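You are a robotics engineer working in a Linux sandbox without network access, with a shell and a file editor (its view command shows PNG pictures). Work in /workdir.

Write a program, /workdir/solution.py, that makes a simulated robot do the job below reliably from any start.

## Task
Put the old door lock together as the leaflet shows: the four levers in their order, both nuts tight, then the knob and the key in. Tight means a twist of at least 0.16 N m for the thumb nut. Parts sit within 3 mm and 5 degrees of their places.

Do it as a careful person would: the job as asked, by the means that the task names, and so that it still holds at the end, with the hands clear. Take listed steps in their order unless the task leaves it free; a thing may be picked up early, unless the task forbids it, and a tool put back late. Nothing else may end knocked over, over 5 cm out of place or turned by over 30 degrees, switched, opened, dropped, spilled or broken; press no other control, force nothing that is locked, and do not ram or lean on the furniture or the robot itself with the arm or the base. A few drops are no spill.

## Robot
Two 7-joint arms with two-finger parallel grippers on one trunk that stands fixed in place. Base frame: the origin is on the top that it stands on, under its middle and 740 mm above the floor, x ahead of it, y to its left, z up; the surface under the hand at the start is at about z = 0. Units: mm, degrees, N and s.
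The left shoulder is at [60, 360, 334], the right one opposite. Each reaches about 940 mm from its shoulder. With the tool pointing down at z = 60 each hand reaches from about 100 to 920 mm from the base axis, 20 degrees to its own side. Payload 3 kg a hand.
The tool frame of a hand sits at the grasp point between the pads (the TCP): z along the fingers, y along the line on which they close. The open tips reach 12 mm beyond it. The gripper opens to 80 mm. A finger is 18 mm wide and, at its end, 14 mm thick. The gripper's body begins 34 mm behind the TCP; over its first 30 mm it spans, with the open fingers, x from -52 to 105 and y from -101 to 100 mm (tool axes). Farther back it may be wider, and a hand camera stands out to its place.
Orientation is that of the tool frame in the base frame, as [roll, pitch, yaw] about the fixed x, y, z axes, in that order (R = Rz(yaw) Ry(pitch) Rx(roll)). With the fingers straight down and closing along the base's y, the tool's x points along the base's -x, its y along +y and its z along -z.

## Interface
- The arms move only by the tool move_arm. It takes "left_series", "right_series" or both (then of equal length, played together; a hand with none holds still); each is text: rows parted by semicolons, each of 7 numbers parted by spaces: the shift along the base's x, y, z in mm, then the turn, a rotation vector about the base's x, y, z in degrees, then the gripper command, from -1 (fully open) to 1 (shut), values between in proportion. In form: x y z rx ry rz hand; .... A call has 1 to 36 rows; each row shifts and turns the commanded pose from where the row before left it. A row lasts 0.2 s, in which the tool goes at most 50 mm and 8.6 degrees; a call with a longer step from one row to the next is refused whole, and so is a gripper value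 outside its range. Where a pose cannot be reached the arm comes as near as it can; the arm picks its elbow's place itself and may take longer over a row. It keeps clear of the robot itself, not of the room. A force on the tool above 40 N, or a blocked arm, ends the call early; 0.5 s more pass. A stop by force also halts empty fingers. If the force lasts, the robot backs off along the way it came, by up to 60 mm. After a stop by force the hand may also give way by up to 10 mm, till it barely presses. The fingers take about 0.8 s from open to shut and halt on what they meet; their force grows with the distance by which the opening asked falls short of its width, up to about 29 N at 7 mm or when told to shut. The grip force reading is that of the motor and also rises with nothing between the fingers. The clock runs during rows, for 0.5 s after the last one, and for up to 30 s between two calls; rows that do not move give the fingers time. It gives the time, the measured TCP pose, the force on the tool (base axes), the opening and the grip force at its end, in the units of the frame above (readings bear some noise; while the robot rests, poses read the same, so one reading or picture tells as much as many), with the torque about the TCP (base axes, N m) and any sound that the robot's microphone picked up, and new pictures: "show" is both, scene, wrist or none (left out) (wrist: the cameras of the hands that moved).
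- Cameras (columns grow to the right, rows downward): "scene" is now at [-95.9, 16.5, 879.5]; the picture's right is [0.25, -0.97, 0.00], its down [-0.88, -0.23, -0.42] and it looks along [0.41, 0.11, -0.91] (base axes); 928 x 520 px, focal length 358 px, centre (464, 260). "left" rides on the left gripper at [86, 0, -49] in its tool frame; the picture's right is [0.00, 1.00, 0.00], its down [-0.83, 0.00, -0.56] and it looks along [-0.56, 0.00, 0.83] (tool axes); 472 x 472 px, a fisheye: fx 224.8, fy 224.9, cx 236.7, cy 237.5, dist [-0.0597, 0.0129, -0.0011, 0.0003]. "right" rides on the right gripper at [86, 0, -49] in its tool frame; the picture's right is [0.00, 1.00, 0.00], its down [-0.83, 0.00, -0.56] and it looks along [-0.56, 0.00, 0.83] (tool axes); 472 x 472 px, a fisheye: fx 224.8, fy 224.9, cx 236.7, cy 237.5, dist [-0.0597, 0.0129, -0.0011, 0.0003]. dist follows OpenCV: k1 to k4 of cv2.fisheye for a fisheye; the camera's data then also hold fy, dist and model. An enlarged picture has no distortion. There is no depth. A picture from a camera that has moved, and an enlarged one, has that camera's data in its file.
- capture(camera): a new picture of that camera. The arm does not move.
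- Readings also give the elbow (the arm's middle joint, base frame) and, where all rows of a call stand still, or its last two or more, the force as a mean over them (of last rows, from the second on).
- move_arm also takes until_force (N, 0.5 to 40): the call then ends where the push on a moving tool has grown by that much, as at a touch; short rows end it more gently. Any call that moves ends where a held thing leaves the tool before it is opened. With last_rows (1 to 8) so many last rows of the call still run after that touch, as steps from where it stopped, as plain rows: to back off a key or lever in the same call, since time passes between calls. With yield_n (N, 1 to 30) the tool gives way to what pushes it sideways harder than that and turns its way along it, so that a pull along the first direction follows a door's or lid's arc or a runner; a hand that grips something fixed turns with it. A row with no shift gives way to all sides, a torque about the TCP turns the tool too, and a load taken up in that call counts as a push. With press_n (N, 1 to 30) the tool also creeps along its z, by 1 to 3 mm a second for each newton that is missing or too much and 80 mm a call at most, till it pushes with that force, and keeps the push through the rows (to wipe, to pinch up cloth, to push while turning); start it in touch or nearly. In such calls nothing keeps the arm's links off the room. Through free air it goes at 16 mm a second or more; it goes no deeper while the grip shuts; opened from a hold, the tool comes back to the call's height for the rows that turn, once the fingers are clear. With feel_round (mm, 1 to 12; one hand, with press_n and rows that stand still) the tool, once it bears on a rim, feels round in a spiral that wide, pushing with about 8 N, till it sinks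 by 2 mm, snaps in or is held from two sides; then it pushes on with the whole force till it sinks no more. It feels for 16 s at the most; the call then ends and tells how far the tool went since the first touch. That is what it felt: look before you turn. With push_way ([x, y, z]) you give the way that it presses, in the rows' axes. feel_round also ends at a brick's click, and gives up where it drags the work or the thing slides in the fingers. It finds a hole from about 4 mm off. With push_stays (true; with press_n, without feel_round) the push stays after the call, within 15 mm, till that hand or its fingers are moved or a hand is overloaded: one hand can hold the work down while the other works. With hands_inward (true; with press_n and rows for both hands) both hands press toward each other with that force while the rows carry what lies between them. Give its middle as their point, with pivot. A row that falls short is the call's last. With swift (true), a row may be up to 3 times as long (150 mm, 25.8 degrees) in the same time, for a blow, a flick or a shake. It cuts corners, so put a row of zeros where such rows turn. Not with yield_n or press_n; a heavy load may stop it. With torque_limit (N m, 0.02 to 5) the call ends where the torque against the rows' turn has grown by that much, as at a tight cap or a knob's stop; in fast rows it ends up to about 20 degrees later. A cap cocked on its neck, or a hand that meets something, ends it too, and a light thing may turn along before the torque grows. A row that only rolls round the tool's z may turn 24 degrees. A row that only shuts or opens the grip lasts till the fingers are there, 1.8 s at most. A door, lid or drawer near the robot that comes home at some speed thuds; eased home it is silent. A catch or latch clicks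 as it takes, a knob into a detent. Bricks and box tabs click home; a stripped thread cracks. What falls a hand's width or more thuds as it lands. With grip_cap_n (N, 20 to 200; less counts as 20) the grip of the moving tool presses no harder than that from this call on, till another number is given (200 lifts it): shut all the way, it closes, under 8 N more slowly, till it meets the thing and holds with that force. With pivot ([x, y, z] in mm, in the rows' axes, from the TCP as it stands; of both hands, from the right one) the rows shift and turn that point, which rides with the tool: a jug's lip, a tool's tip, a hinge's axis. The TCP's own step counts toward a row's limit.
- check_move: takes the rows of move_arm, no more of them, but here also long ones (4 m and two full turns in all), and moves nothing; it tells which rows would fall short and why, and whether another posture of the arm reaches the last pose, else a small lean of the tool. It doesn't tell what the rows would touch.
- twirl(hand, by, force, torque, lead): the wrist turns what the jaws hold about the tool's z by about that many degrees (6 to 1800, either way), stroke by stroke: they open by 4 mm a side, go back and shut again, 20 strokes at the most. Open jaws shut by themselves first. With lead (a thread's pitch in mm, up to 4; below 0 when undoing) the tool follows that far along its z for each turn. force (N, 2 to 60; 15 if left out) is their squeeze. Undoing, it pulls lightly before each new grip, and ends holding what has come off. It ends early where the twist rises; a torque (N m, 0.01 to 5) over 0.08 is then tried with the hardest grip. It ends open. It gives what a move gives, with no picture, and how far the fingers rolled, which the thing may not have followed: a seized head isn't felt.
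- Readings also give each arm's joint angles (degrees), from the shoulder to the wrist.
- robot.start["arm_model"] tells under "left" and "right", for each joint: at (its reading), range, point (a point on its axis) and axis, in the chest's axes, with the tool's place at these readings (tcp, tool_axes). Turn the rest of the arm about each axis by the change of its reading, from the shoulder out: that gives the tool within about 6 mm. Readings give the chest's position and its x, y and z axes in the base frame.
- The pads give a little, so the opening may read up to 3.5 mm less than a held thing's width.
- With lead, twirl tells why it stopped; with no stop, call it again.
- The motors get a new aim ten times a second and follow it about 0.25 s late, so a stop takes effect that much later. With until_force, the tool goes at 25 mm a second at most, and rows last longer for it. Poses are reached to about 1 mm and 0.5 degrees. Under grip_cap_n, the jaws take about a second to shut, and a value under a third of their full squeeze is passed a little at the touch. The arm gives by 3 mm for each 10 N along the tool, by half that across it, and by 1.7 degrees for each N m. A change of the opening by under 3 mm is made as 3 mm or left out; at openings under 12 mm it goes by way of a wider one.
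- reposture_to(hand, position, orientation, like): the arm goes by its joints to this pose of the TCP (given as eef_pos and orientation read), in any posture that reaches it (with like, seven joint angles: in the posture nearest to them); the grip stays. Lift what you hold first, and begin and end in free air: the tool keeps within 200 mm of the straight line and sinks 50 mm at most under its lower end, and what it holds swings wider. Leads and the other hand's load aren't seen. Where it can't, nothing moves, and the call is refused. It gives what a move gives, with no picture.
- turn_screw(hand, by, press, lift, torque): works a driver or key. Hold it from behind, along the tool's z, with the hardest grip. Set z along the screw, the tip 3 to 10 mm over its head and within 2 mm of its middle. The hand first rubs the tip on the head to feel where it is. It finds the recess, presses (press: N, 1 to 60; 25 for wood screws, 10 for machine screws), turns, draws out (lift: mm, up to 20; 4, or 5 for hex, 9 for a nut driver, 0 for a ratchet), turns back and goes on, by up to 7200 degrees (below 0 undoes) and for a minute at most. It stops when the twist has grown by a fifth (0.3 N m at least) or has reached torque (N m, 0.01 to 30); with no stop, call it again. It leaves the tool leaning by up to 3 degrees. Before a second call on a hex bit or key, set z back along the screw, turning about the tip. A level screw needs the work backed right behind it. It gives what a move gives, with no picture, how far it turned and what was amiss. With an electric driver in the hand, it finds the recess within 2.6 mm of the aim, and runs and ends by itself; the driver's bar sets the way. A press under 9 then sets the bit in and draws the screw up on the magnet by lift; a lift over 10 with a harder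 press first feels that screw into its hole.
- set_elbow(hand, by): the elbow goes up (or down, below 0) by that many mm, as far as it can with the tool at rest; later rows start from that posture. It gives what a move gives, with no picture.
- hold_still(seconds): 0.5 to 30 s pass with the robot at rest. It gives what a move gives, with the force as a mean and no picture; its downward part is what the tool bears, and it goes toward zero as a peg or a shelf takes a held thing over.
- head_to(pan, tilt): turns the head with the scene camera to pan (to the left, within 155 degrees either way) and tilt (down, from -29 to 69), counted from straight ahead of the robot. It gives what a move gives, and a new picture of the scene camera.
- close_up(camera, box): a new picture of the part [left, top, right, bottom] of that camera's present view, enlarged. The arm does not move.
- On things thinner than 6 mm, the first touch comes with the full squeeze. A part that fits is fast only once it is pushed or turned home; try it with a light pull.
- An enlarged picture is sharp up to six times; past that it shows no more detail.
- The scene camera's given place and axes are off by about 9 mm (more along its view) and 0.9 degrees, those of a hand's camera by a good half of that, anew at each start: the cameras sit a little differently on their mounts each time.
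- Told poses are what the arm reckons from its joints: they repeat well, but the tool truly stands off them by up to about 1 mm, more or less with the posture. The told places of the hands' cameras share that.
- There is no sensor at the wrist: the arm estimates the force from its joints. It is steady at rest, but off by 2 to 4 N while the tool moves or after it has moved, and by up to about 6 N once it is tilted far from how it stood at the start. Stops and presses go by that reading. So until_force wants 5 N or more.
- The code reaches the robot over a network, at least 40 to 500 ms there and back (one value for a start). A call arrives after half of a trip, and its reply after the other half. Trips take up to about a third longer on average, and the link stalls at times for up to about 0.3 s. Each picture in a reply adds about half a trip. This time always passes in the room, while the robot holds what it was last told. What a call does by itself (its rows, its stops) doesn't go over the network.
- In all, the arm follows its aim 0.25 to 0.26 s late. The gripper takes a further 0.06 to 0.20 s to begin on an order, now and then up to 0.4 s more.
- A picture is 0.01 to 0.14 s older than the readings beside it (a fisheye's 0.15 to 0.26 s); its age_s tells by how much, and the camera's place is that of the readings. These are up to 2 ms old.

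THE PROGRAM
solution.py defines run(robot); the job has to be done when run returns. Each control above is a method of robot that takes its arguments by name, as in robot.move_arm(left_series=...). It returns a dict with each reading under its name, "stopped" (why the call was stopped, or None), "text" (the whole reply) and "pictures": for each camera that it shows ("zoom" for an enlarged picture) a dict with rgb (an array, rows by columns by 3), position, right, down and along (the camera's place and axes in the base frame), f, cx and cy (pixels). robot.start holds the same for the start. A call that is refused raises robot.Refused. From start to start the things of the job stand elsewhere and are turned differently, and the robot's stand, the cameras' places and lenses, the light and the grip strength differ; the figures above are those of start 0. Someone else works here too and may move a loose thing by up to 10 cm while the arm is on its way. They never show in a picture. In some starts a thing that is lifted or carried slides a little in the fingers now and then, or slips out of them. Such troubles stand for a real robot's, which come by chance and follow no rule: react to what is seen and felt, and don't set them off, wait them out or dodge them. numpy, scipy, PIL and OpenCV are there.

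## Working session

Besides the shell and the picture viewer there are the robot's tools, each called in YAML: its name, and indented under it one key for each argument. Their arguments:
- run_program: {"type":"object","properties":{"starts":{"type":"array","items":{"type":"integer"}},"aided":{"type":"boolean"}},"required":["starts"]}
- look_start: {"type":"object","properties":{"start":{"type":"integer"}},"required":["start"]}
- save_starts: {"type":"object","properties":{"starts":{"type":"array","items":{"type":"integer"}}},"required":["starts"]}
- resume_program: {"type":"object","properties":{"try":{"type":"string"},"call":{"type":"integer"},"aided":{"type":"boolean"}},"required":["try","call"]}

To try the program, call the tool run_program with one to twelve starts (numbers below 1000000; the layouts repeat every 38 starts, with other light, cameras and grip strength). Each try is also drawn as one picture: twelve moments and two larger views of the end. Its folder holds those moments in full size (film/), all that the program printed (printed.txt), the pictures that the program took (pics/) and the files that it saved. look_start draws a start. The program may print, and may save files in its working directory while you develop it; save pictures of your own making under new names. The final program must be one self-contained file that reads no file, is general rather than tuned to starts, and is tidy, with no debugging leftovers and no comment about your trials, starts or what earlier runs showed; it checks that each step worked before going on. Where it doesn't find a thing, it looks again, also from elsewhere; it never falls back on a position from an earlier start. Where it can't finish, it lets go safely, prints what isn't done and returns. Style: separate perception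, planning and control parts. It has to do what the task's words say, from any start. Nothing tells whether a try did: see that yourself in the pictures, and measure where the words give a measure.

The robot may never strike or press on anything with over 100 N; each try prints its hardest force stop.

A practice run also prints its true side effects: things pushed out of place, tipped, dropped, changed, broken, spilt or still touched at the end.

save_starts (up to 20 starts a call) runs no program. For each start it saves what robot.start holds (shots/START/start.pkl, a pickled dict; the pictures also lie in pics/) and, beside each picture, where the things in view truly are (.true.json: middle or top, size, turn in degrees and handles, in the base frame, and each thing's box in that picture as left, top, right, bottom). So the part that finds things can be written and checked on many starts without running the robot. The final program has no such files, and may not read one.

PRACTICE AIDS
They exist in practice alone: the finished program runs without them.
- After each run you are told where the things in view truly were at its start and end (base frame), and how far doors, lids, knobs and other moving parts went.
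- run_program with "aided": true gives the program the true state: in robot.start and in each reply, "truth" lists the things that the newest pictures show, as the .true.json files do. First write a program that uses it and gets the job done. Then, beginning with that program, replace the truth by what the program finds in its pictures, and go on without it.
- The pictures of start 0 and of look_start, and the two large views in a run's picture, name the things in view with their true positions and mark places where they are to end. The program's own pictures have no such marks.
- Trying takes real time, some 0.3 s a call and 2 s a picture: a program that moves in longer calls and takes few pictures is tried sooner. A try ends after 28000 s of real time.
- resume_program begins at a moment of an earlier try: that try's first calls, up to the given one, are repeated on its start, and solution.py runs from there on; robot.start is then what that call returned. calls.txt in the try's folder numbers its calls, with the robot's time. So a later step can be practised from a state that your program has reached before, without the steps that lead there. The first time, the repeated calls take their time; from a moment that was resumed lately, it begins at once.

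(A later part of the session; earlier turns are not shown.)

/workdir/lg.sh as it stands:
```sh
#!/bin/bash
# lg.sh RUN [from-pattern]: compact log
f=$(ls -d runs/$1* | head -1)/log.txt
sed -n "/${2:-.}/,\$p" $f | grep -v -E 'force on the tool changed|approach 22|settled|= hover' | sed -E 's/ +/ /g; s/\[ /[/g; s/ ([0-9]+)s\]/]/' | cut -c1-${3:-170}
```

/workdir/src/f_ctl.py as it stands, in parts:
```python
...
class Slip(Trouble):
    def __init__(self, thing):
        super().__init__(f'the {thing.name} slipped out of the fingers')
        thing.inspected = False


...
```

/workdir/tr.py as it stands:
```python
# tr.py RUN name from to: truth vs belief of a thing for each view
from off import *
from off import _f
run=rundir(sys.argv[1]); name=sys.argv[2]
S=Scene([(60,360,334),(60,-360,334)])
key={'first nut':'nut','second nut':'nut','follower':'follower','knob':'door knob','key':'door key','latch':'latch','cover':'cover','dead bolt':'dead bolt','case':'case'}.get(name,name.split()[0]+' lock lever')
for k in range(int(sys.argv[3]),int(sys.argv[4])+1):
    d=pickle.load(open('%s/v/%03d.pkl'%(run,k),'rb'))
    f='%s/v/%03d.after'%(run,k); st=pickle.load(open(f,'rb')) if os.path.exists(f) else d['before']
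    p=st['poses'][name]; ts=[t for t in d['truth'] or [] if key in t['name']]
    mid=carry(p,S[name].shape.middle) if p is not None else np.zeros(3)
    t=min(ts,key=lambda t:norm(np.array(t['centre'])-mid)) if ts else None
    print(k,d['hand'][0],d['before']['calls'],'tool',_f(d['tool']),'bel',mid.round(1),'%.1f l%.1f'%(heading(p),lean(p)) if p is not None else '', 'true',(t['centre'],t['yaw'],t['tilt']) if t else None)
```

```bash
cd /workdir && sed -n 1,345p src/d_see.py
```

```text
# ---------------------------------------------------------------------------------------------
# Perception
# ---------------------------------------------------------------------------------------------

class Camera:
    """A hand's fisheye camera, with the correction that its told place needs."""
    WIDEST = 1.25

    def __init__(self, hand, picture, tool):
        self.hand = hand
        self.told = inverse(tool) @ posed(picture['position'], [picture[axis] for axis in ('right', 'down', 'along')])
        self.correction = np.eye(4)
        self.matrix = np.array([[picture['f'], 0, picture['cx']], [0, picture['fy'], picture['cy']], [0, 0, 1.0]])
        self.bend = np.array(picture['dist'], float)

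    @property
    def mount(self):
        return self.told @ self.correction

    def box(self, tool, points, margin):
        """The part of the fisheye picture whose enlargement shows the points and a margin round them."""
        seen = carry(inverse(tool @ self.mount), points)
        depth = np.maximum(seen[:, 2:], 20)
        low, high = ((seen[:, :2] - margin) / depth).min(0), ((seen[:, :2] + margin) / depth).max(0)
        low, high = np.clip([low, high], -self.WIDEST, self.WIDEST)
        half = max((high - low).max() / 2, 0.16)
        middle = np.clip((low + high) / 2, half - self.WIDEST, self.WIDEST - half)
        wanted = np.concatenate([middle - half, middle + half])

        def miss(box):
            corners = cv2.fisheye.undistortPoints(rectangle(*box[[0, 2, 1, 3]])[None], self.matrix, self.bend)[0]
            return np.concatenate([corners.min(0), corners.max(0)]) - wanted

        first = cv2.fisheye.distortPoints(wanted.reshape(1, 2, 2), self.matrix, self.bend).ravel()
        return [int(round(value)) for value in least_squares(miss, first).x]


def tints(rgb, blur):
    """How bright, how yellow and how ruddy each pixel is."""
    red, green, blue = np.moveaxis(np.log(cv2.GaussianBlur(rgb.astype(np.float32), (0, 0), blur) + 4), -1, 0)
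    return green, green - blue, red - green - 0.3 * (green - blue)


def likeness(rgb):
    """For each material, how much each pixel looks like it, from 0 to 255."""
    bright, yellow, ruddy = tints(rgb, 0.7)
    grey, golden, copper = 1 - soft_step(yellow, 0.17, 0.3), soft_step(yellow, 0.48, 0.68), soft_step(ruddy, 0.22, 0.35)
    wood = (1 - grey) * (1 - golden) * (1 - copper)
    light = bright - np.median(bright[wood > 0.5] if np.mean(wood > 0.5) > 0.05 else bright)
    maps = {'brass': golden * (1 - copper), 'copper': copper, 'wood': wood, 'paper': grey,
            'steel': grey * soft_step(light, -0.75, -0.45), 'white': grey * soft_step(light, -0.45, -0.15),
            'black': grey * soft_step(light, -0.3, -0.6), 'hole': soft_step(light, -0.6, -1.0),
            'iron': soft_step(yellow, 0.22, 0.08) * soft_step(light, 0.1, -0.2),
            'mirror': np.maximum(grey, 0.6 * (1 - copper))}
    return {material: (255 * alike).astype(np.uint8) for material, alike in maps.items()}


class View:
    """An enlarged picture, with the pose and the opening of the gripper that took it.

    The camera's place is reckoned from the tool's, which is told more exactly."""
    DIRECTIONS = 8

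    def __init__(self, picture, camera, tool, opening):
        self.camera, self.tool, self.blinds = camera, tool, [(gripper_shape(round(opening)), tool)]
        self.focal = picture['f']
        self.centre = np.array([picture['cx'], picture['cy']]) - 0.5
        self.rgb = np.asarray(picture['rgb'])
        self.size = np.array(self.rgb.shape[1::-1])
        self.lab = cv2.GaussianBlur(cv2.cvtColor(self.rgb.astype(np.float32) / 255, cv2.COLOR_RGB2Lab), (0, 0), 0.8)
        self.faint = 0.6 + np.median(norm(np.diff(self.lab, axis=0)))
        self._spread_edges = {}

    @property
    def pose(self):
        return self.tool @ self.camera.mount

    @property
    def eye(self):
        return self.pose[:3, 3]

    def project(self, points):
        """The pixels of points and their depths."""
        seen = carry(inverse(self.pose), points)
        depth = np.maximum(seen[..., 2], 1.0)
        return self.centre + self.focal * seen[..., :2] / depth[..., None], depth

    def inside(self, pixels):
        return np.all((pixels > 3) & (pixels < self.size - 4), -1)

    def shows(self, points, others):
        """Which points lie in the picture, hidden neither by the gripper nor by other things."""
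        shown = self.inside(self.project(points)[0])
        for shape, pose in self.blinds + [(thing.shape, thing.pose) for thing in others]:
            local, eye = carry(inverse(pose), points), carry(inverse(pose), self.eye)
            near = shown & (norm(np.cross(unit(local - eye), shape.middle - eye)) < shape.radius)
            if near.any():
                shown[near] = ~shape.hides(local[near], eye)
        return shown

    def open_pixels(self, others):
        """An image that is 255 where the picture shows the table's plane and nothing hides it."""
        pixels = lattice(np.arange(self.size[1] // 4), np.arange(self.size[0] // 4))[:, ::-1] * 4 + 1.5
        rays = raised((pixels - self.centre) / self.focal, 1) @ self.pose[:3, :3].T
        shown = self.shows(self.eye - rays * self.eye[2] / np.minimum(rays[:, 2:], -0.05), others)
        return cv2.resize(255 * shown.astype(np.uint8).reshape(self.size[::-1] // 4), tuple(self.size))

    def look_up(self, image, pixels, *layers):
        column, row = np.moveaxis(np.clip(np.round(pixels), 0, self.size - 1).astype(int), -1, 0)
        return image[(*layers, row, column)] / 255

    def colours(self):
        return likeness(self.rgb)

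    def edges(self):
        """For each direction, how clearly an edge runs that way through each pixel."""
        down, right = np.gradient(self.lab, axis=(0, 1))
        difference, product = np.sum(right ** 2 - down ** 2, -1), np.sum(right * down, -1)
        power = np.hypot(difference, 2 * product)
        along = np.arctan2(2 * product, difference) / 2 + np.pi / 2
        clear = 255 * power / (power + (1.6 * self.faint) ** 2)
        return [(clear * np.cos(along - k * np.pi / self.DIRECTIONS) ** 16).astype(np.uint8)
                for k in range(self.DIRECTIONS)]

    def edges_within(self, spread):
        if spread not in self._spread_edges:
            disc = cv2.getStructuringElement(cv2.MORPH_ELLIPSE, (2 * spread + 1,) * 2)
            self._spread_edges[spread] = np.array([cv2.blur(cv2.dilate(layer, disc), (spread | 1,) * 2)
                                                   for layer in self.edges])
        return self._spread_edges[spread]


Edges = namedtuple('Edges', 'points normals offsets weights shares pixel')


def shown_edges(view, shape, pose, others):
    seen, _ = shape.edges_seen(carry(inverse(pose), view.eye))
    return seen[view.shows(carry(pose, shape.points[seen]), others)]


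def find_edges(view, shape, pose, seen, reach):
    """For the shape's edge points, how far along their normals (base frame) the picture's edges lie."""
    points, tangents = carry(pose, shape.points[seen]), shape.tangents[seen] @ pose[:3, :3].T
    pixels, depth = view.project(points)
    normals = np.cross(unit(points - view.eye), tangents)
    shares, normals = shape.shares[seen] * norm(normals), unit(normals)
    along = unit(view.project(points + 0.1 * tangents)[0] - pixels)
    across = along[:, ::-1] * [-1, 1]
    scale = np.sum((view.project(points + 0.1 * normals)[0] - pixels) * across, 1) / 0.1
    scale = np.where(np.abs(scale) < 1e-3, 1e-3, scale)
    width = max(reach * np.median(np.abs(scale)), 2.0)
    steps = np.arange(-np.ceil(width) - 1.5, np.ceil(width) + 1.6, 0.5)
    profile = 0
    for aside in (-2, 0, 2):
        grid = ((pixels + aside * along)[:, None] + steps[:, None] * across[:, None]).astype(np.float32)
        profile += cv2.remap(view.lab, grid[..., 0], grid[..., 1], cv2.INTER_LINEAR,
                             borderMode=cv2.BORDER_REPLICATE) / 3
    slope, steps = norm(profile[:, 2:] - profile[:, :-2]), steps[2:-2]
    before, here, after = slope[:, :-2], slope[:, 1:-1], slope[:, 2:]
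    appeal = (here > before) * (here >= after) * here / (here + 2 * view.faint) * np.exp(-(steps / width) ** 2)
    best = np.arange(len(seen)), appeal.argmax(1)
    before, here, after, found = before[best], here[best], after[best], appeal[best] > 0
    offsets = steps[best[1]] + found * 0.25 * (before - after) / np.minimum(before - 2 * here + after, -1e-6)
    weights = found * here ** 2 / (here ** 2 + view.faint ** 2)
    return Edges(points, normals, offsets / scale, weights, shares, np.median(depth) / view.focal)


def fit(shape, pose, views, others, slack, reach, frame=None):
    """The pose near the given one in which the shape's edges lie on those of the views.

    slack tells how far it may have shifted along and turned about the axes of a frame (if none is
    given, those of the base at the shape's middle); reach is how far off its edges may lie."""
    if frame is None:
        frame = shift(*carry(pose, shape.middle))
    start, step = inverse(frame) @ pose, np.zeros(6)
    reaches = [*np.geomspace(max(reach, 0.6), 0.6, 3 + int(2 * np.log(1 + reach))), 0.5]
    for count, reach in enumerate(reaches):
        if count % 3 == 0:
            sights = [(view, shown_edges(view, shape, pose, others)) for view in views]
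        moved = frame @ nudged(np.eye(4), step)
        stiffness = np.diag(1 / np.square(slack))
        pull = -stiffness @ step
        for view, seen in sights:
            if len(seen) > 5:
                edges = find_edges(view, shape, pose, seen, reach)
                doubt = 0.1 + 0.3 * edges.pixel
                weights = edges.weights * edges.shares / (1 + (edges.offsets / (0.3 * reach + doubt / 2)) ** 2) ** 2
                weights *= min(1, 60 / edges.shares.sum()) / doubt ** 2
                torque = np.radians(np.cross(edges.points - moved[:3, 3], edges.normals))
                rates = np.hstack([edges.normals @ frame[:3, :3], torque @ frame[:3, :3]])
                stiffness += rates.T @ (rates * weights[:, None])
                pull += rates.T @ (edges.offsets * weights)
        step += np.linalg.solve(stiffness, pull)
        pose = frame @ nudged(np.eye(4), step) @ start
    return pose


def merit(edges, colours):
    return edges * (0.25 + 0.75 * colours)


def support(shape, pose, view, others):
    """How well a view bears out a pose, from 0 to 1, and which share of the shape it shows."""
    eye = carry(inverse(pose), view.eye)
    seen, skin = shown_edges(view, shape, pose, others), shape.skin_seen(eye)
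    if len(seen) < 8 or not len(skin):
        return 0.0, 0.0
    edges = find_edges(view, shape, pose, seen, 0.6)
    close = np.exp(-(edges.offsets / (0.3 + edges.pixel)) ** 2)
    points = carry(pose, shape.skin[skin])
    shown = view.shows(points, others)
    pixels, materials = view.project(points[shown])[0], shape.skin_materials[skin][shown]
    colours = sum(view.look_up(view.colours[material], pixels[materials == material]).sum()
                  for material in set(materials))
    return merit(np.average(edges.weights * close, weights=edges.shares), colours / max(shown.sum(), 1)), shown.mean()


@functools.lru_cache(maxsize=4096)
def samples_seen(shape, offset):
    """48 edge points and a few points on the faces that show from an eye so far off the shape's middle."""
    eye = shape.middle + offset
    seen, _ = shape.edges_seen(eye)
    lengths = np.cumsum(shape.shares[seen] * norm(np.cross(unit(shape.points[seen] - eye), shape.tangents[seen])))
    return seen[np.searchsorted(lengths, (np.arange(48) + 0.5) / 48 * lengths[-1])], thinned(shape.skin_seen(eye), 32)


def rough_ratings(shape, poses, view, blur):
    """A quick rating of many poses, which forgives `blur` mm."""
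    middles = carry(poses, shape.middle)
    pixels, depth = view.project(middles)
    ratings = np.zeros((len(poses), 2))
    within = np.flatnonzero(view.inside(pixels))
    if not len(within):
        return ratings[:, 0]
    maps = view.edges_within(max(1, round(blur * view.focal / np.median(depth[within]))))
    eyes = np.einsum('nji,nj->ni', poses[within, :3, :3], view.eye - middles[within])
    aspects = np.round(3 * unit(eyes)).astype(int) @ [1, 8, 64]
    grain = 2 ** np.round(np.log2(np.median(depth[within]) / 4))
    for aspect in np.unique(aspects):
        group = within[aspects == aspect]
        seen, skin = samples_seen(shape, tuple(np.round(eyes[aspects == aspect].mean(0) / grain) * grain))
        points = np.concatenate([shape.points[seen], shape.points[seen] + shape.tangents[seen], shape.skin[skin]])
        on_edge, ahead, on_skin = np.split(view.project(carry(poses[group], points))[0], [48, 96], axis=1)
        run = ahead - on_edge
        layers = np.round(np.arctan2(run[..., 1], run[..., 0]) / np.pi * view.DIRECTIONS).astype(int) % view.DIRECTIONS
        ratings[group, 0] = np.where(view.inside(on_edge), view.look_up(maps, on_edge, layers), 0.3).mean(1)
        for material in set(shape.skin_materials[skin]):
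            spots = on_skin[:, shape.skin_materials[skin] == material]
            alike = np.where(view.inside(spots), view.look_up(view.colours[material], spots), 0.5)
            ratings[group, 1] += alike.sum(1) / len(skin)
    return merit(*ratings.T)


def belief(shape, pose, views, others):
    """How well the views from the two best places bear out a pose; one that shows little of it counts less."""
    scores = {}
    for view in views:
        score, shown = support(shape, pose, view, others)
        if shown > 0.25:
            place = tuple(np.round(view.tool[:3, 3]))
            scores[place] = max(scores.get(place, 0), score * soft_step(shown, -0.2, 0.6))
    return np.mean(sorted(scores.values())[-2:]) if scores else 0.0


def sunk_into(shape, pose, others):
    """Whether a shape in this pose would be deep in the table or in other things."""
    points = carry(pose, thinned(shape.skin - 1.2 * shape.skin_normals, 60))
    inside = points[:, 2] < -4
    for thing in others:
        inside |= thing.shape.distance(carry(inverse(thing.pose), points)) < -0.5
    return inside.mean() > 0.2


def variants(pose, frame, steps):
    """The pose after each of some steps (shift and turn) that are given in a frame."""
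    moves = np.tile(np.eye(4), (len(steps), 1, 1))
    moves[:, :3, :3] = Rotation.from_rotvec(np.radians(steps[:, 3:])).as_matrix()
    moves[:, :3, 3] = steps[:, :3]
    return frame @ moves @ inverse(frame) @ pose


def distinct(shape, poses, ratings, count, apart):
    """The best rated poses, leaving out those that lie close to a better one."""
    order = np.argsort(-ratings)[:3000]
    marks = carry(poses[order], thinned(shape.corners, 8))
    chosen, left = [], np.arange(len(order))
    while len(left) and len(chosen) < count:
        chosen.append(order[left[0]])
        left = left[norm(marks[left] - marks[left[0]]).max(1) > apart]
    return chosen


def telling_points(shape, rest):
    """A few points on top of a lying shape whose colours set it off from wood, the most telling first."""
    skin = shape.skin_seen(carry(inverse(rest), 1000 * Z))
    skin = skin[shape.skin_materials[skin] != 'wood']
    if not len(skin):
        return []
    points, materials = carry(rest, shape.skin[skin]), shape.skin_materials[skin]
    main = 'brass' if np.mean(materials == 'brass') > 0.2 else max(set(materials), key=list(materials).count)
    chosen = [np.argmin(norm(points - points[materials == main].mean(0)) + 1000 * (materials != main))]
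    middles = 0.85 * points + 0.15 * points.mean(0)
    while len(chosen) < 7:
        chosen.append(norm(points[:, None] - points[chosen]).min(1).argmax())
    chosen[1:] = [norm(points - middles[k]).argmin() for k in chosen[1:]]
    return [(points[k], materials[k]) for k in chosen]


def guesses(kind, view, others, area, rests, step):
    """Poses within an area (x0, x1, y0, y1) in which the view shows the kind's colours."""
    cells = lattice(np.arange(*area[:2], step), np.arange(*area[2:], step), [0])
    angles = np.linspace(0, kind.period, int(np.radians(kind.period) * kind.shape.radius / step) + 1, endpoint=False)
    turns = np.array([yaw(angle) for angle in angles])
    found, likelihoods = [], []
    for rest in rests:
        rest = shift(z=kind.height) @ rest
        marks = telling_points(kind.shape, rest) or [(carry(rest, kind.shape.middle), 'wood')]
        anchor, material = marks[0]
        pixels = view.project(cells + anchor * Z)[0]
        spots = cells[view.inside(pixels) & (view.look_up(view.colours[material], pixels) > 0.65)]
        spots = spots[view.shows(spots + (anchor[2] + 2) * Z, others)]
        turned = turns if np.allclose(rest[2, 2], 1) else np.concatenate(
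            [yaw(angle) @ turns for angle in range(0, 360, kind.period)])
        turned = turned @ shift(*-anchor[:2]) @ rest
        likely = np.zeros((len(spots), len(turned)))
        for point, material in marks:
            pixels = view.project(spots[:, None] + carry(turned @ inverse(rest), point))[0]
            likely += np.where(view.inside(pixels), view.look_up(view.colours[material], pixels), 0.5) / len(marks)
        spot, turn = np.nonzero(likely > 0.5)
        best = np.argsort(-likely[spot, turn])[:40000]
        poses = turned[turn[best]]
        poses[:, :3, 3] += spots[spot[best]]
        found.append(poses)
        likelihoods.append(likely[spot[best], turn[best]])
    return np.concatenate(found)[np.argsort(-np.concatenate(likelihoods))[:40000]]


def polished(kind, pose, view, views, others, step):
    """The poses that a guess from one view leads to, when it is made to fit that view and then all views."""
    shape = kind.shape
    fine = np.linspace(-0.8, 0.8, 5) * step
    poses = variants(pose, shift(*carry(pose, shape.middle)),
                     lattice(fine, fine, [0], [0], [0], np.degrees(fine / shape.radius)))
```

```bash
cd /workdir && grep -H 'SLIP' runs/0{1,2,3}*/log.txt | sed -E 's/runs.//; s/.log.txt//; s/ v[0-9]+ [0-9]+s//; s/slipped out of the fingers//; s/; the commanded.*//; s/the held thing left the tool/left/' | cut -c1-110
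```

```text
017_start19:[199] SLIP the steel lever  stopped (left hand): left
017_start19:[223] SLIP the steel lever  stopped (right hand): left
018_start19:[209] SLIP the steel lever  stopped (left hand): left
018_start19:[262] SLIP the copper lever  stopped in row 5 (left hand): left
024_start22:[140] SLIP the dead bolt  stopped in row 5 (left hand): left
037_start0:[778] SLIP the key  stopped in row 4 (right hand): left
037_start0:[825] SLIP the key  stopped in row 14 (right hand): left
037_start36:[229] SLIP the steel lever  stopped (right hand): left
037_start36:[403] SLIP the latch  stopped in row 4 (right hand): left
038_start0:[321] SLIP the latch  stopped in row 14 (left hand): left
038_start22:[277] SLIP the follower  stopped in row 5 (right hand): left
038_start22:[324] SLIP the follower  stopped (right hand): left
038_start22:[403] SLIP the follower  stopped in row 5 (right hand): left
038_start22:[479] SLIP the follower  stopped (left hand): left
```

```bash
cd /workdir && sed -n 345,420p src/d_see.py; for r in 037_start0 037_start36 038_start0 018_start19; do echo == $r; grep -B7 SLIP runs/$r/log.txt | grep -E 'plan|gap |SLIP|then|press' | sed -E 's/ +/ /g' | cut -c1-105; done
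```

```text
                     lattice(fine, fine, [0], [0], [0], np.degrees(fine / shape.radius)))
    pose = poses[rough_ratings(shape, poses, view, step / 3).argmax()]
    if kind.loose:
        sight = unit(view.eye - carry(pose, shape.middle))
        poses = np.array([shift(*sight * by) @ pose for by in np.arange(-20, 36, 1.5) / max(sight[2], 0.5)])
        poses = poses[carry(poses, shape.corners)[..., 2].min(1) > -3]
        pose = poses[sum(rough_ratings(shape, poses, other, step / 3) for other in views).argmax()]
    poses = [pose]
    if kind.leans:
        frame = shift(*carry(pose, shape.middle)) @ yaw(heading(pose))
        tilted = np.concatenate([shift(*sight * by) @ variants(pose, frame, lattice(
            [0], [0], [0], range(-30, 31, 10), range(-20, 21, 4), [0])) for by in range(-12, 13, 3)])
        poses.append(tilted[sum(rough_ratings(shape, tilted, other, step / 3) for other in views).argmax()])
    return [fit(shape, pose, views, others, kind.slack, step) for pose in poses]


def search(kind, views, others, area, rests, count=5):
    """The poses that a thing of this kind most likely has, as (belief, pose)."""
    step = np.clip(kind.shape.radius / 13, 2.5, 12)
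    poses, ratings, sources = [], [], []
    for view in views:
        guessed = guesses(kind, view, others, area, rests, step)
        rated = rough_ratings(kind.shape, guessed, view, 0.6 * step)
        for k in distinct(kind.shape, guessed, rated, 2 * count, 3 * step):
            if not sunk_into(kind.shape, guessed[k], others):
                poses.append(guessed[k])
                ratings.append(rated[k])
                sources.append(view)
    found = []
    for k in distinct(kind.shape, np.array(poses), np.array(ratings), count, 2 * step) if poses else ():
        near = [view for view in views
                if view is sources[k] or view.inside(view.project(carry(poses[k], kind.shape.middle))[0])]
        found += [(belief(kind.shape, pose, near, others), pose)
                  for pose in polished(kind, poses[k], sources[k], near, others, step)
                  if not sunk_into(kind.shape, pose, others)]
    return found


def best_fit(shape, pose, views, others, frame, slack, steps, blur):
    """The best of fits that start from the pose itself and from its most promising variants."""
    poses = variants(pose, frame, steps)
    ratings = sum(rough_ratings(shape, poses, view, blur) for view in views)
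    starts = [(pose, 1.0, 1.04)] + [(poses[k], 1.5 * blur, 1.0) for k in distinct(shape, poses, ratings, 2, 2 * blur)]
    fits = [(fit(shape, start, views, others, slack, reach, frame), favour) for start, reach, favour in starts]
    return max(((favour * belief(shape, pose, views, others), pose) for pose, favour in fits), key=lambda item: item[0])


def table_extent(views, others):
    """The rectangle (x0, x1, y0, y1) round the table top: where the views show the tint of the wood ahead."""
    xs, ys = np.arange(-200, 1000, 10), np.arange(-1000, 1001, 10)
    cells = lattice(xs, ys, [0])
    ahead = np.all(np.abs(cells[:, :2] - [300, 0]) < [200, 400], 1)
    alike, seen = np.zeros((2, len(cells)))
    for view in views:
        pixels, shown = view.project(cells)[0], view.shows(cells, others)
        tint = 255 * view.look_up(np.dstack(tints(view.rgb, 2)[1:]), pixels)
        sample = shown & ahead & (view.look_up(view.colours['wood'], pixels) > 0.5)
        if sample.sum() > 300:
            alike += shown & (norm(tint - np.median(tint[sample], 0)) < 0.11)
            seen += shown
    gain = ((alike - 0.25 * seen) / np.maximum(seen, 1)).reshape(len(xs), len(ys))

    def best_run(values):
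        sums = np.concatenate([[0], np.cumsum(values)])
        return slice(*np.unravel_index(np.triu(sums - sums[:, None]).argmax(), (len(sums),) * 2))

    columns = best_run(gain[(xs > 100) & (xs < 500)].sum(0))
    rows = best_run(gain[:, columns].sum(1))
    return (*xs[rows][[0, -1]], *ys[columns][[0, -1]])


def find_leaflet(views, area, others):
    """The leaflet's pose, by where paper borders on wood along its front sheet; and how clearly it does."""
    foot = [(x, 0, 0, -1) for x in np.linspace(-195, 195, 12)]
    sides = [(side * 210, up, side, 0) for side in (1, -1) for up in np.linspace(20, 130, 6)]
    border = np.array(foot + sides)
== 037_start0
[761 v252 2729s] plan key seat right <0.0 0.0 66.5 | 180.0 0.0 180.0> 0.37 2.23 [ 58.7 27.12 0.58 122.19 
[777 v254 2747s] gap 4.80 4.70
[778 v254 2750s] SLIP the key slipped out of the fingers stopped in row 4 (right hand): the held thing le
[821 v265 2821s] gap 5.00 6.40
[822 v265 2824s] then table <0.0 -9.8 40.0 | -90.0 90.0 0.0> <497.4 -238.8 10.1 | -92.1 0.0 -60.0>
[825 v266 2827s] SLIP the key slipped out of the fingers stopped in row 14 (right hand): the held thing l
== 037_start36
[226 v85 640s] gap 18.80 20
[228 v86 642s] then seat <3.7 -0.4 11.9 | -179.7 -0.3 -0.3> <327.0 19.6 25.0 | 0.3 -0.0 -89.9>
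[229 v86 647s] SLIP the steel lever slipped out of the fingers stopped (right hand): the held thing left 
[394 v135 980s] plan latch seat right <6.0 0.0 13.3 | 180.0 0.0 180.0> 0.91 3.78 [-12.77 27.02 -1.32 139.
[402 v137 989s] gap 7.50 7.50
[403 v137 989s] SLIP the latch slipped out of the fingers stopped in row 4 (right hand): the held thing l
== 038_start0
[314 v112 1735s] gap 15.50 15.70
[316 v113 1740s] then table <-48.6 0.0 16.1 | 179.8 -15.3 -0.1> <552.0 476.5 5.0 | 0.0 0.0 -150.0>
[321 v115 1752s] SLIP the latch slipped out of the fingers stopped in row 14 (left hand): the held thing 
== 018_start19
[206 v22 289s] gap 19.00 20
[208 v23 291s] then seat <-0.7 0.1 12.6 | -179.7 -30.1 179.8> <328.6 69.0 24.8 | 0.1 0.0 -89.9>
[209 v23 294s] SLIP the steel lever slipped out of the fingers stopped (left hand): the held thing left t
[250 v36 353s] plan copper lever seat left <5.1 0.0 9.0 | 180.0 -15.0 180.0> 1.55 3.66 [-25.23 13.91 -1.6
[261 v38 364s] gap 19.00 20
[262 v38 366s] SLIP the copper lever slipped out of the fingers stopped in row 5 (left hand): the held th
```

```bash
cd /workdir && export OPENBLAS_NUM_THREADS=1 && ./lg.sh 038_start0 "===== knob" 190 | grep -v -E 'track|place |approach|flat|candidate' | sed -n 1,62p | grep -v '^ \[' | cut -c1-165; python3 tr.py 038_start0 knob 163 167 | cut -c1-200;  python3 tr.py 038_start0 follower 163 166 | cut -c50-200
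```

```text
[458 v160] ===== knob
[458 v160] sits? knob [-124.25 -414.92 -19.78 1.02 3.66 35.91]
[458 v160] plan knob seat right <2.4 -1.4 54.8 | 180.0 -45.0 150.0> 3.85 6.98 [3.31 9.59 0.46 163.52 -2.63 54.22 1.25] [57.84 43.95 -1.35 92.69 -2.26 89.64 -1.5 ]
[468 v162] gap 48.10 49
[470 v163] spindle [[-40. -30. -20. -10. -0. 10. 20. 30. 40.]
[470 v163] then seat <1.8 -1.0 56.8 | -178.5 -42.5 148.4> <350.1 59.2 20.6 | -0.5 1.9 89.5>
[474 v165] spindle [[-40. -30. -20. -10. -0. 10. 20. 30. 40.]
[477 v167] spindle [[-40. -30. -20. -10. -0. 10. 20. 30. 40.]
[477 v167] aim [-0.1 0.27 -23.34 -0.25 1.08 -0.03] grip <2.2 -1.2 56.7 | -179.1 -46.5 147.9>
[479 v167] press [0.4 0.63 17.04 -0.04 0.1 0.05] [-3.8, -0.3, 2.1]
[480 v167] felt [2.1 0.33 16.84 0.48 0.16 0.38] [-6.0, 1.1, 6.6]
[483 v169] spindle [[-40. -30. -20. -10. 0. 10. 20. 30. 40.]
[483 v169] aim [-2.39 0.69 -20.9 0.78 -0.28 -0.35] grip <2.1 -1.2 56.7 | -179.5 -45.8 148.2>
[486 v169] press [0.29 0.51 16.9 0.08 -0.22 -0.03] [-2.4, -0.6, 0.7]
[487 v169] felt [1.69 0.21 16.1 0.47 0.18 0.99] [-5.6, 2.1, 6.1]
[490 v171] spindle [[-40. -30. -20. -10. -0. 10. 20. 30. 40.]
[490 v171] aim [-2.87 1.6 -22.02 0.53 -0.42 -0.39] grip <2.0 -1.3 56.2 | -179.4 -45.1 147.7>
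[496 v171] press [0.77 0.4 16.52 0.09 0.08 -0.08] [-3.0, -1.0, 0.7]
[497 v171] felt [2.17 1. 16.12 0.12 0.31 1.5 ] [-5.9, 0.9, 5.9]
[500 v173] spindle [[-40. -30. -20. -10. 0. 10. 20. 30. 40.]
[500 v173] aim [-2.67 2.15 -20.76 0. -0.4 -0.59] grip <2.0 -1.3 55.8 | -178.9 -44.6 147.0>
[507 v173] press [0.77 0.05 16.66 0. 0.4 0.09] [-2.2, -1.4, 1.0]
[508 v173] felt [0.97 -2.25 16.56 0.21 0.17 1.26] [-3.7, 3.1, 8.0]
[511 v175] spindle [[-40. -30. -20. -10. 0. 10. 20. 30. 40.]
[511 v175] aim [-0.79 4.92 -21.24 -1.29 0.57 -0.59] grip <2.1 -1.3 55.2 | -178.5 -46.2 146.4>
[515 v175] press [0.39 0.18 16.84 -0.09 -0.1 0.03] [-1.4, -1.1, 0.7]
[516 v175] felt [1.39 1.08 16.14 0.15 0.07 1.33] [-3.7, 2.0, 6.3]
[517 v175] TROUBLE the knob does not go in
[524 v177] spindle [[-40. -30. -20. -10. 0. 10. 20. 30. 40.]
[526 v177] set down True <250.2 -99.9 1.6 | 0.0 -0.2 90.2>
[532 v179] refine knob 0.92 <248.9 -99.0 1.3 | 1.2 -0.3 90.3> [0.92 0.89 0.88 0.88 0.88 0.88]
[532 v179] sits? knob [-100.2 -159.34 -20.61 1.88 0.53 0.8 ]
[532 v179] plan knob seat left <0.0 0.0 56.0 | 180.0 0.0 90.0> 0.00 0.45 [67.56 22.57 -0. 137.01 -0. 20.41 67.89] [45.18 10.79 0.91 153.71 3.19 13.8 -137.47]
[544 v181] gap 47.90 49
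[546 v182] spindle [[-41.46 -41.06 -27.95 -13.38 -1.8 8.56 29.07 38.87 48.43]
[546 v182] then seat <-0.6 -0.4 54.8 | -179.3 0.0 40.1> <350.1 59.2 20.6 | -1.9 -0.5 -0.5>
[553 v185] spindle [[-38.77 -28.23 -12.61 -0.61 0.71 1.17 12.94 28.93 40.17]
[556 v187] spindle [[-39.59 -26.94 -14.44 -1.26 -1.19 -0.29 13.48 24. 38.34]
[556 v187] aim [-0.21 -0.87 -24.5 0.11 0.2 1.88] grip <-0.6 -0.5 55.0 | -179.3 -0.3 40.4>
[559 v187] press [0.31 0.27 16.4 -0.09 -0.06 -0.08] [-1.0, -1.5, 1.1]
[560 v187] stopped move_arm stopped in row 3 (left hand): it sank and bears again, or is held from two sides; the commanded pose is now the measured one
[560 v187] felt [-2.29 -1.83 2. 0.07 0.21 -0.09] [-0.7, -0.6, 1.6]
[564 v189] sits? knob [0.02 -1.64 0.72 0.46 0.71 0.04]
[564 v189] ===== key
[564 v189] sits? key [28.79 -293.83 -11.41 0.22 0.09 1.17]
[564 v189] plan key seat right <0.0 0.0 66.5 | 180.0 0.0 0.0> 0.42 0.59 [30.9 8.1 0.01 159.28 -0. 12.62 -59.81] [58.96 26.94 -0.15 122.38 -0.24 30.83 -30.52]
[580 v191] gap 5.50 4.70
[581 v191] then seat <0.0 -0.0 66.5 | 180.0 0.0 0.0> <356.0 128.2 16.4 | 0.1 -0.2 -90.4>
[588 v195] aim [0.4 -0.67 -29.8 0.2 0.08 0.19] grip <0.0 -0.0 66.5 | 180.0 0.0 0.0>
[595 v195] press [-0.4 -0.53 2.5 -0.3 -0.08 -0.19] [-0.1, -1.7, 1.2]
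[601 v198] sits? key [-0. 0.62 -1. 0.08 0.12 -0.5 ]
163 r 473 tool <350.4 63.6 143.1 | -176.6 -43.8 -123.4> bel [350.1  61.9 118.6] 90.3 l2.2 true ([351.0, 62.0, 117.0], -125.0, 3)
164 r 474 tool <350.4 63.6 143.1 | -176.6 -43.8 -123.4> bel [350.1  61.9 118.6] 90.3 l2.2 true ([351.0, 62.0, 117.0], -125.0, 3)
165 r 476 tool <350.9 62.9 100.6 | -175.8 -47.0 -124.9> bel [350.3  60.1  76.1] 89.5 l2.3 true ([350.0, 60.0, 75.0], -125.0, 2)
166 r 477 tool <350.9 62.9 100.6 | -175.8 -47.0 -124.9> bel [350.3  60.1  76.1] 89.5 l2.3 true ([350.0, 60.0, 75.0], -125.0, 2)
167 r 482 tool <353.2 62.4 98.1 | -177.1 -47.9 -123.7> bel [352.1  59.2  73.8] 89.9 l2.7 true ([352.0, 59.0, 72.0], -126.0, 3)
123.4> bel [350.   59.3  25.3] 89.5 l2.0 true ([350.0, 61.0, 27.0], 91.0, 0)
123.4> bel [350.   59.3  25.3] 89.5 l2.0 true ([350.0, 61.0, 27.0], 91.0, 0)
124.9> bel [350.   59.3  25.3] 89.5 l2.0 true ([350.0, 61.0, 27.0], 91.0, 0)
124.9> bel [350.   59.3  25.3] 89.5 l2.0 true ([350.0, 61.0, 27.0], 91.0, 0)
```

```bash
cd /workdir && for r in 0 2 3 21 22; do echo == $r; grep -E 'hover|\] (press|felt|aim)|then seat' runs/038_start$r/log.txt | sed -E 's/ +/ /g; s/\[ /[/g; s/ [0-9]+s\]/]/; s/(then seat <[^>]*>).*/\1/' | grep -B3 felt | grep -v -E '^--|knob' | cut -c1-120 | head -20; done | grep -v -E '^\[(4[7-9]|5[0-9])[0-9] '
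```

```text
== 0
[263 v99] aim [0.39 -0.35 -15.25 0.23 -0.13 0.28] grip <2.8 0.0 12.4 | -179.7 -14.9 179.8>
[269 v99] ===== hover black lever
[270 v99] press [0.81 -0.35 5.95 -0.23 0.13 -0.28] [0.3, 0.4, 1.6]
[271 v99] felt [0.91 1.65 1.25 -0.73 -0.06 0.17] [0.9, -0.6, 2.3]
== 2
[165 v63] aim [0.77 0.05 -27.03 -0.16 -0.01 -0.24] grip <1.8 0.0 16.7 | 179.6 -0.1 180.0>
[166 v63] ===== hover dead bolt
[167 v63] press [-0.67 -0.25 12.33 -0.34 -0.09 0.24] [2.8, 0.0, -2.5]
[168 v63] felt [0.73 0.65 0.33 -0.64 0.01 0.24] [3.8, 0.8, 0.9]
[276 v102] aim [0.32 -0.74 -18.4 -0.24 0.1 0.24] grip <4.2 -0.0 12.3 | 179.7 -29.4 -179.5>
[277 v102] ===== hover copper lever
[278 v102] press [0.08 -0.26 8.8 0.14 -0.1 -0.24] [4.8, -0.5, -1.4]
[279 v102] felt [1.98 -0.36 2.3 -0.07 0.33 0.3 ] [1.3, -1.0, 0.8]
== 3
[172 v72] aim [0.2 -0.14 -23.71 -0.23 -0.24 0.16] grip <3.5 0.1 10.3 | -179.9 -14.9 0.1>
[178 v72] ===== hover brass lever
[179 v72] press [0.4 0.04 13.81 0.23 0.24 -0.16] [0.2, -1.1, 0.4]
[180 v72] felt [1. 0.14 3.71 0.33 0.14 0.16] [0.7, -1.1, 0.3]
[259 v101] aim [-0.12 -0. -15.01 0.48 0.3 0.13] grip <3.0 -0.1 9.3 | 179.9 0.1 180.0>
[265 v101] ===== hover black lever
[266 v101] press [1.02 0.1 5.51 -0.19 0.2 -0.13] [0.0, 0.2, 1.2]
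[267 v101] felt [-0.08 0.9 1.71 -0.59 -0.3 -0.83] [0.7, 0.2, 1.5]
== 21
[242 v103] aim [0.17 -0.02 -22.94 0.22 0.01 0.23] grip <4.1 0.0 8.6 | -179.8 -0.2 -179.9>
[247 v103] ===== hover brass lever
[248 v103] press [0.03 0.12 13.44 -0.22 -0.01 -0.23] [-0.8, -0.9, 0.3]
[249 v103] felt [0.23 0.82 4.44 0.3 -1.41 1.36] [-6.0, 4.1, 8.7]
[270 v112] aim [-0.03 0.09 -21.07 -0.07 0.08 0.05] grip <4.1 -0.0 8.8 | 179.8 0.0 -179.9>
[276 v112] ===== hover steel lever
[277 v112] press [-0.17 -0.09 10.57 0.07 -0.08 -0.15] [1.5, 0.6, 1.3]
[278 v112] felt [-0.37 1.01 2.67 -0.34 0.22 -0.15] [0.5, 0.6, 2.1]
== 22
[170 v72] aim [0.16 -0.17 -23.9 -0.35 0.14 0.35] grip <4.3 -0.1 7.1 | 179.5 -14.2 -179.8>
[171 v72] ===== hover brass lever
[172 v72] press [0.14 0.07 14.5 0.25 -0.14 0.15] [-0.9, 0.1, 2.1]
[173 v72] felt [-0.36 1.77 7.2 -0.15 0.34 -0.23] [0.8, -0.6, 2.0]
```

```bash
cd /workdir && export OPENBLAS_NUM_THREADS=1 && python3 -c "
from PIL import Image
import glob,collections
print(collections.Counter(Image.open(f).size for f in glob.glob('runs/038_start0/v/*.png')).most_common(5))"; cat src/b_geo.py | sed -n 1,140p | grep -E 'def |class |"""' | cut -c1-150; grep -E '^def |^class ' src/a_head.py | cut -c1-100 | tr '\n' ';'; cat t2.py | head -40; free -m
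```

```text
[((472, 472), 198)]
class Solid:
    """A convex piece of one material."""
    def __init__(self, points, material):
    def distance(self, points):
        """How far points lie outside; below zero they lie inside."""
    def hides(self, points, eye):
def circle(x, y, radius, sides=24):
def rectangle(x0, x1, y0, y1):
def rounded(x0, x1, y0, y1, radius):
def raised(outline, z):
def prism(outline, z0, z1, material):
def block(x0, x1, y0, y1, z0, z1, material):
def lathed(x, y, profile, material, sides=24):
    """A round piece about an upright axis; the profile lists (radius, z)."""
class Shape:
    """A thing made of solids, with holes (anticlockwise outline, z of the rim, +1 up or -1 down).
    It holds points along its edges and points on its faces, to compare with pictures."""
    def __init__(self, solids, holes=(), spacing=2.0):
    def _sample_edges(self, holes, spacing):
    def _sample_faces(self, holes, spacing):
    def distance(self, points):
    def hides(self, points, eye):
    def edges_seen(self, eye):
        """Which edge points show from an eye (in the shape's frame), and whether they are outline."""
    def skin_seen(self, eye):
class Trouble(Exception):;class NoWay(Trouble):;class Lost(Trouble):;def shift(x=0.0, y=0.0, z=0.0):;def posed(origin, axes):;def spin(vector):;def roll(angle):;def pitch(angle):;def yaw(angle):;def inverse(pose):;def carry(pose, points):;def nudged(pose, step):;def step_between(start, end):;def turn_between(start, end):;def heading(pose):;def angles_of(pose):;def lean(pose):;def norm(vectors):;def unit(vectors):;def soft_step(values, start, end):;def lattice(*axes):;def thinned(items, count):;# planner over the true layouts
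from off import *
import sys
job=offline('016',119); P=job.planner; S=job.scene; B=job.body
for h in HANDS:
    B.state[h+'_joint angles']=list(P.parks[h][1])
def layout(s):
    for t in S.things.values():
        if t.name!='robot': t.pose=None
    S.lock=[S['case'],S['jig']]; nuts=['first nut','second nut']; odd={}
    for n,t in truth_of(s):
        c=np.array(t['centre'],float); a=t['yaw']
        if n=='nut':
            if not nuts: continue
            n=nuts.pop(0)
        th=S[n]
        p=shift(*c)@yaw(a)@shift(*-th.shape.middle)
        if n=='case': p[2,3]=12; p[:2,3]=c[:2]; S.put(th,p); continue
        if n=='leaflet': p=shift(*c[:2])@yaw(a)
        elif abs(p[2,3]-th.kind.height)<2 : p[2,3]=th.kind.height
        elif n=='key' and abs(p[2,3]-5)<2: p[2,3]=5
        else: odd[n]=(round(p[2,3]),t['tilt'])
        th.pose=p
    low=S['case'].pose[:2,3]; S.table=(low[0]-410,low[0]+430,low[1]-650,low[1]+650)
    return odd
if __name__=='__main__':
  for s in map(int,sys.argv[1:]):
    odd=layout(s); out=[]; t0=time.time()
    for step in STEPS:
        th=S[step.name]
        if th.pose is None: out.append(step.name+':missing'); th.pose=job.seats(step)[0]; S.lock.append(th); continue
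        takes,spare=P.takes(th)
        if not takes: r='NOGRIP'+str(th.pose[:2,3].round())
        else:
            try:
                plan=P.plan(th,takes,shift(z=step.drop)@job.seats(step),4 if 'nut' in step.name else 50)
                r='' if plan.where=='seat' and plan.hold.cost<8 else '%s%.0f'%(plan.where,plan.hold.cost)
            except Trouble as e: r='NOPLAN'
        if r: out.append(step.name+':'+r)
        th.pose=job.seats(step)[0]; S.lock.append(th)
               total        used        free      shared  buff/cache   available
Mem:            3984         376        3492          13         353        3607
Swap:              0           0           0
```

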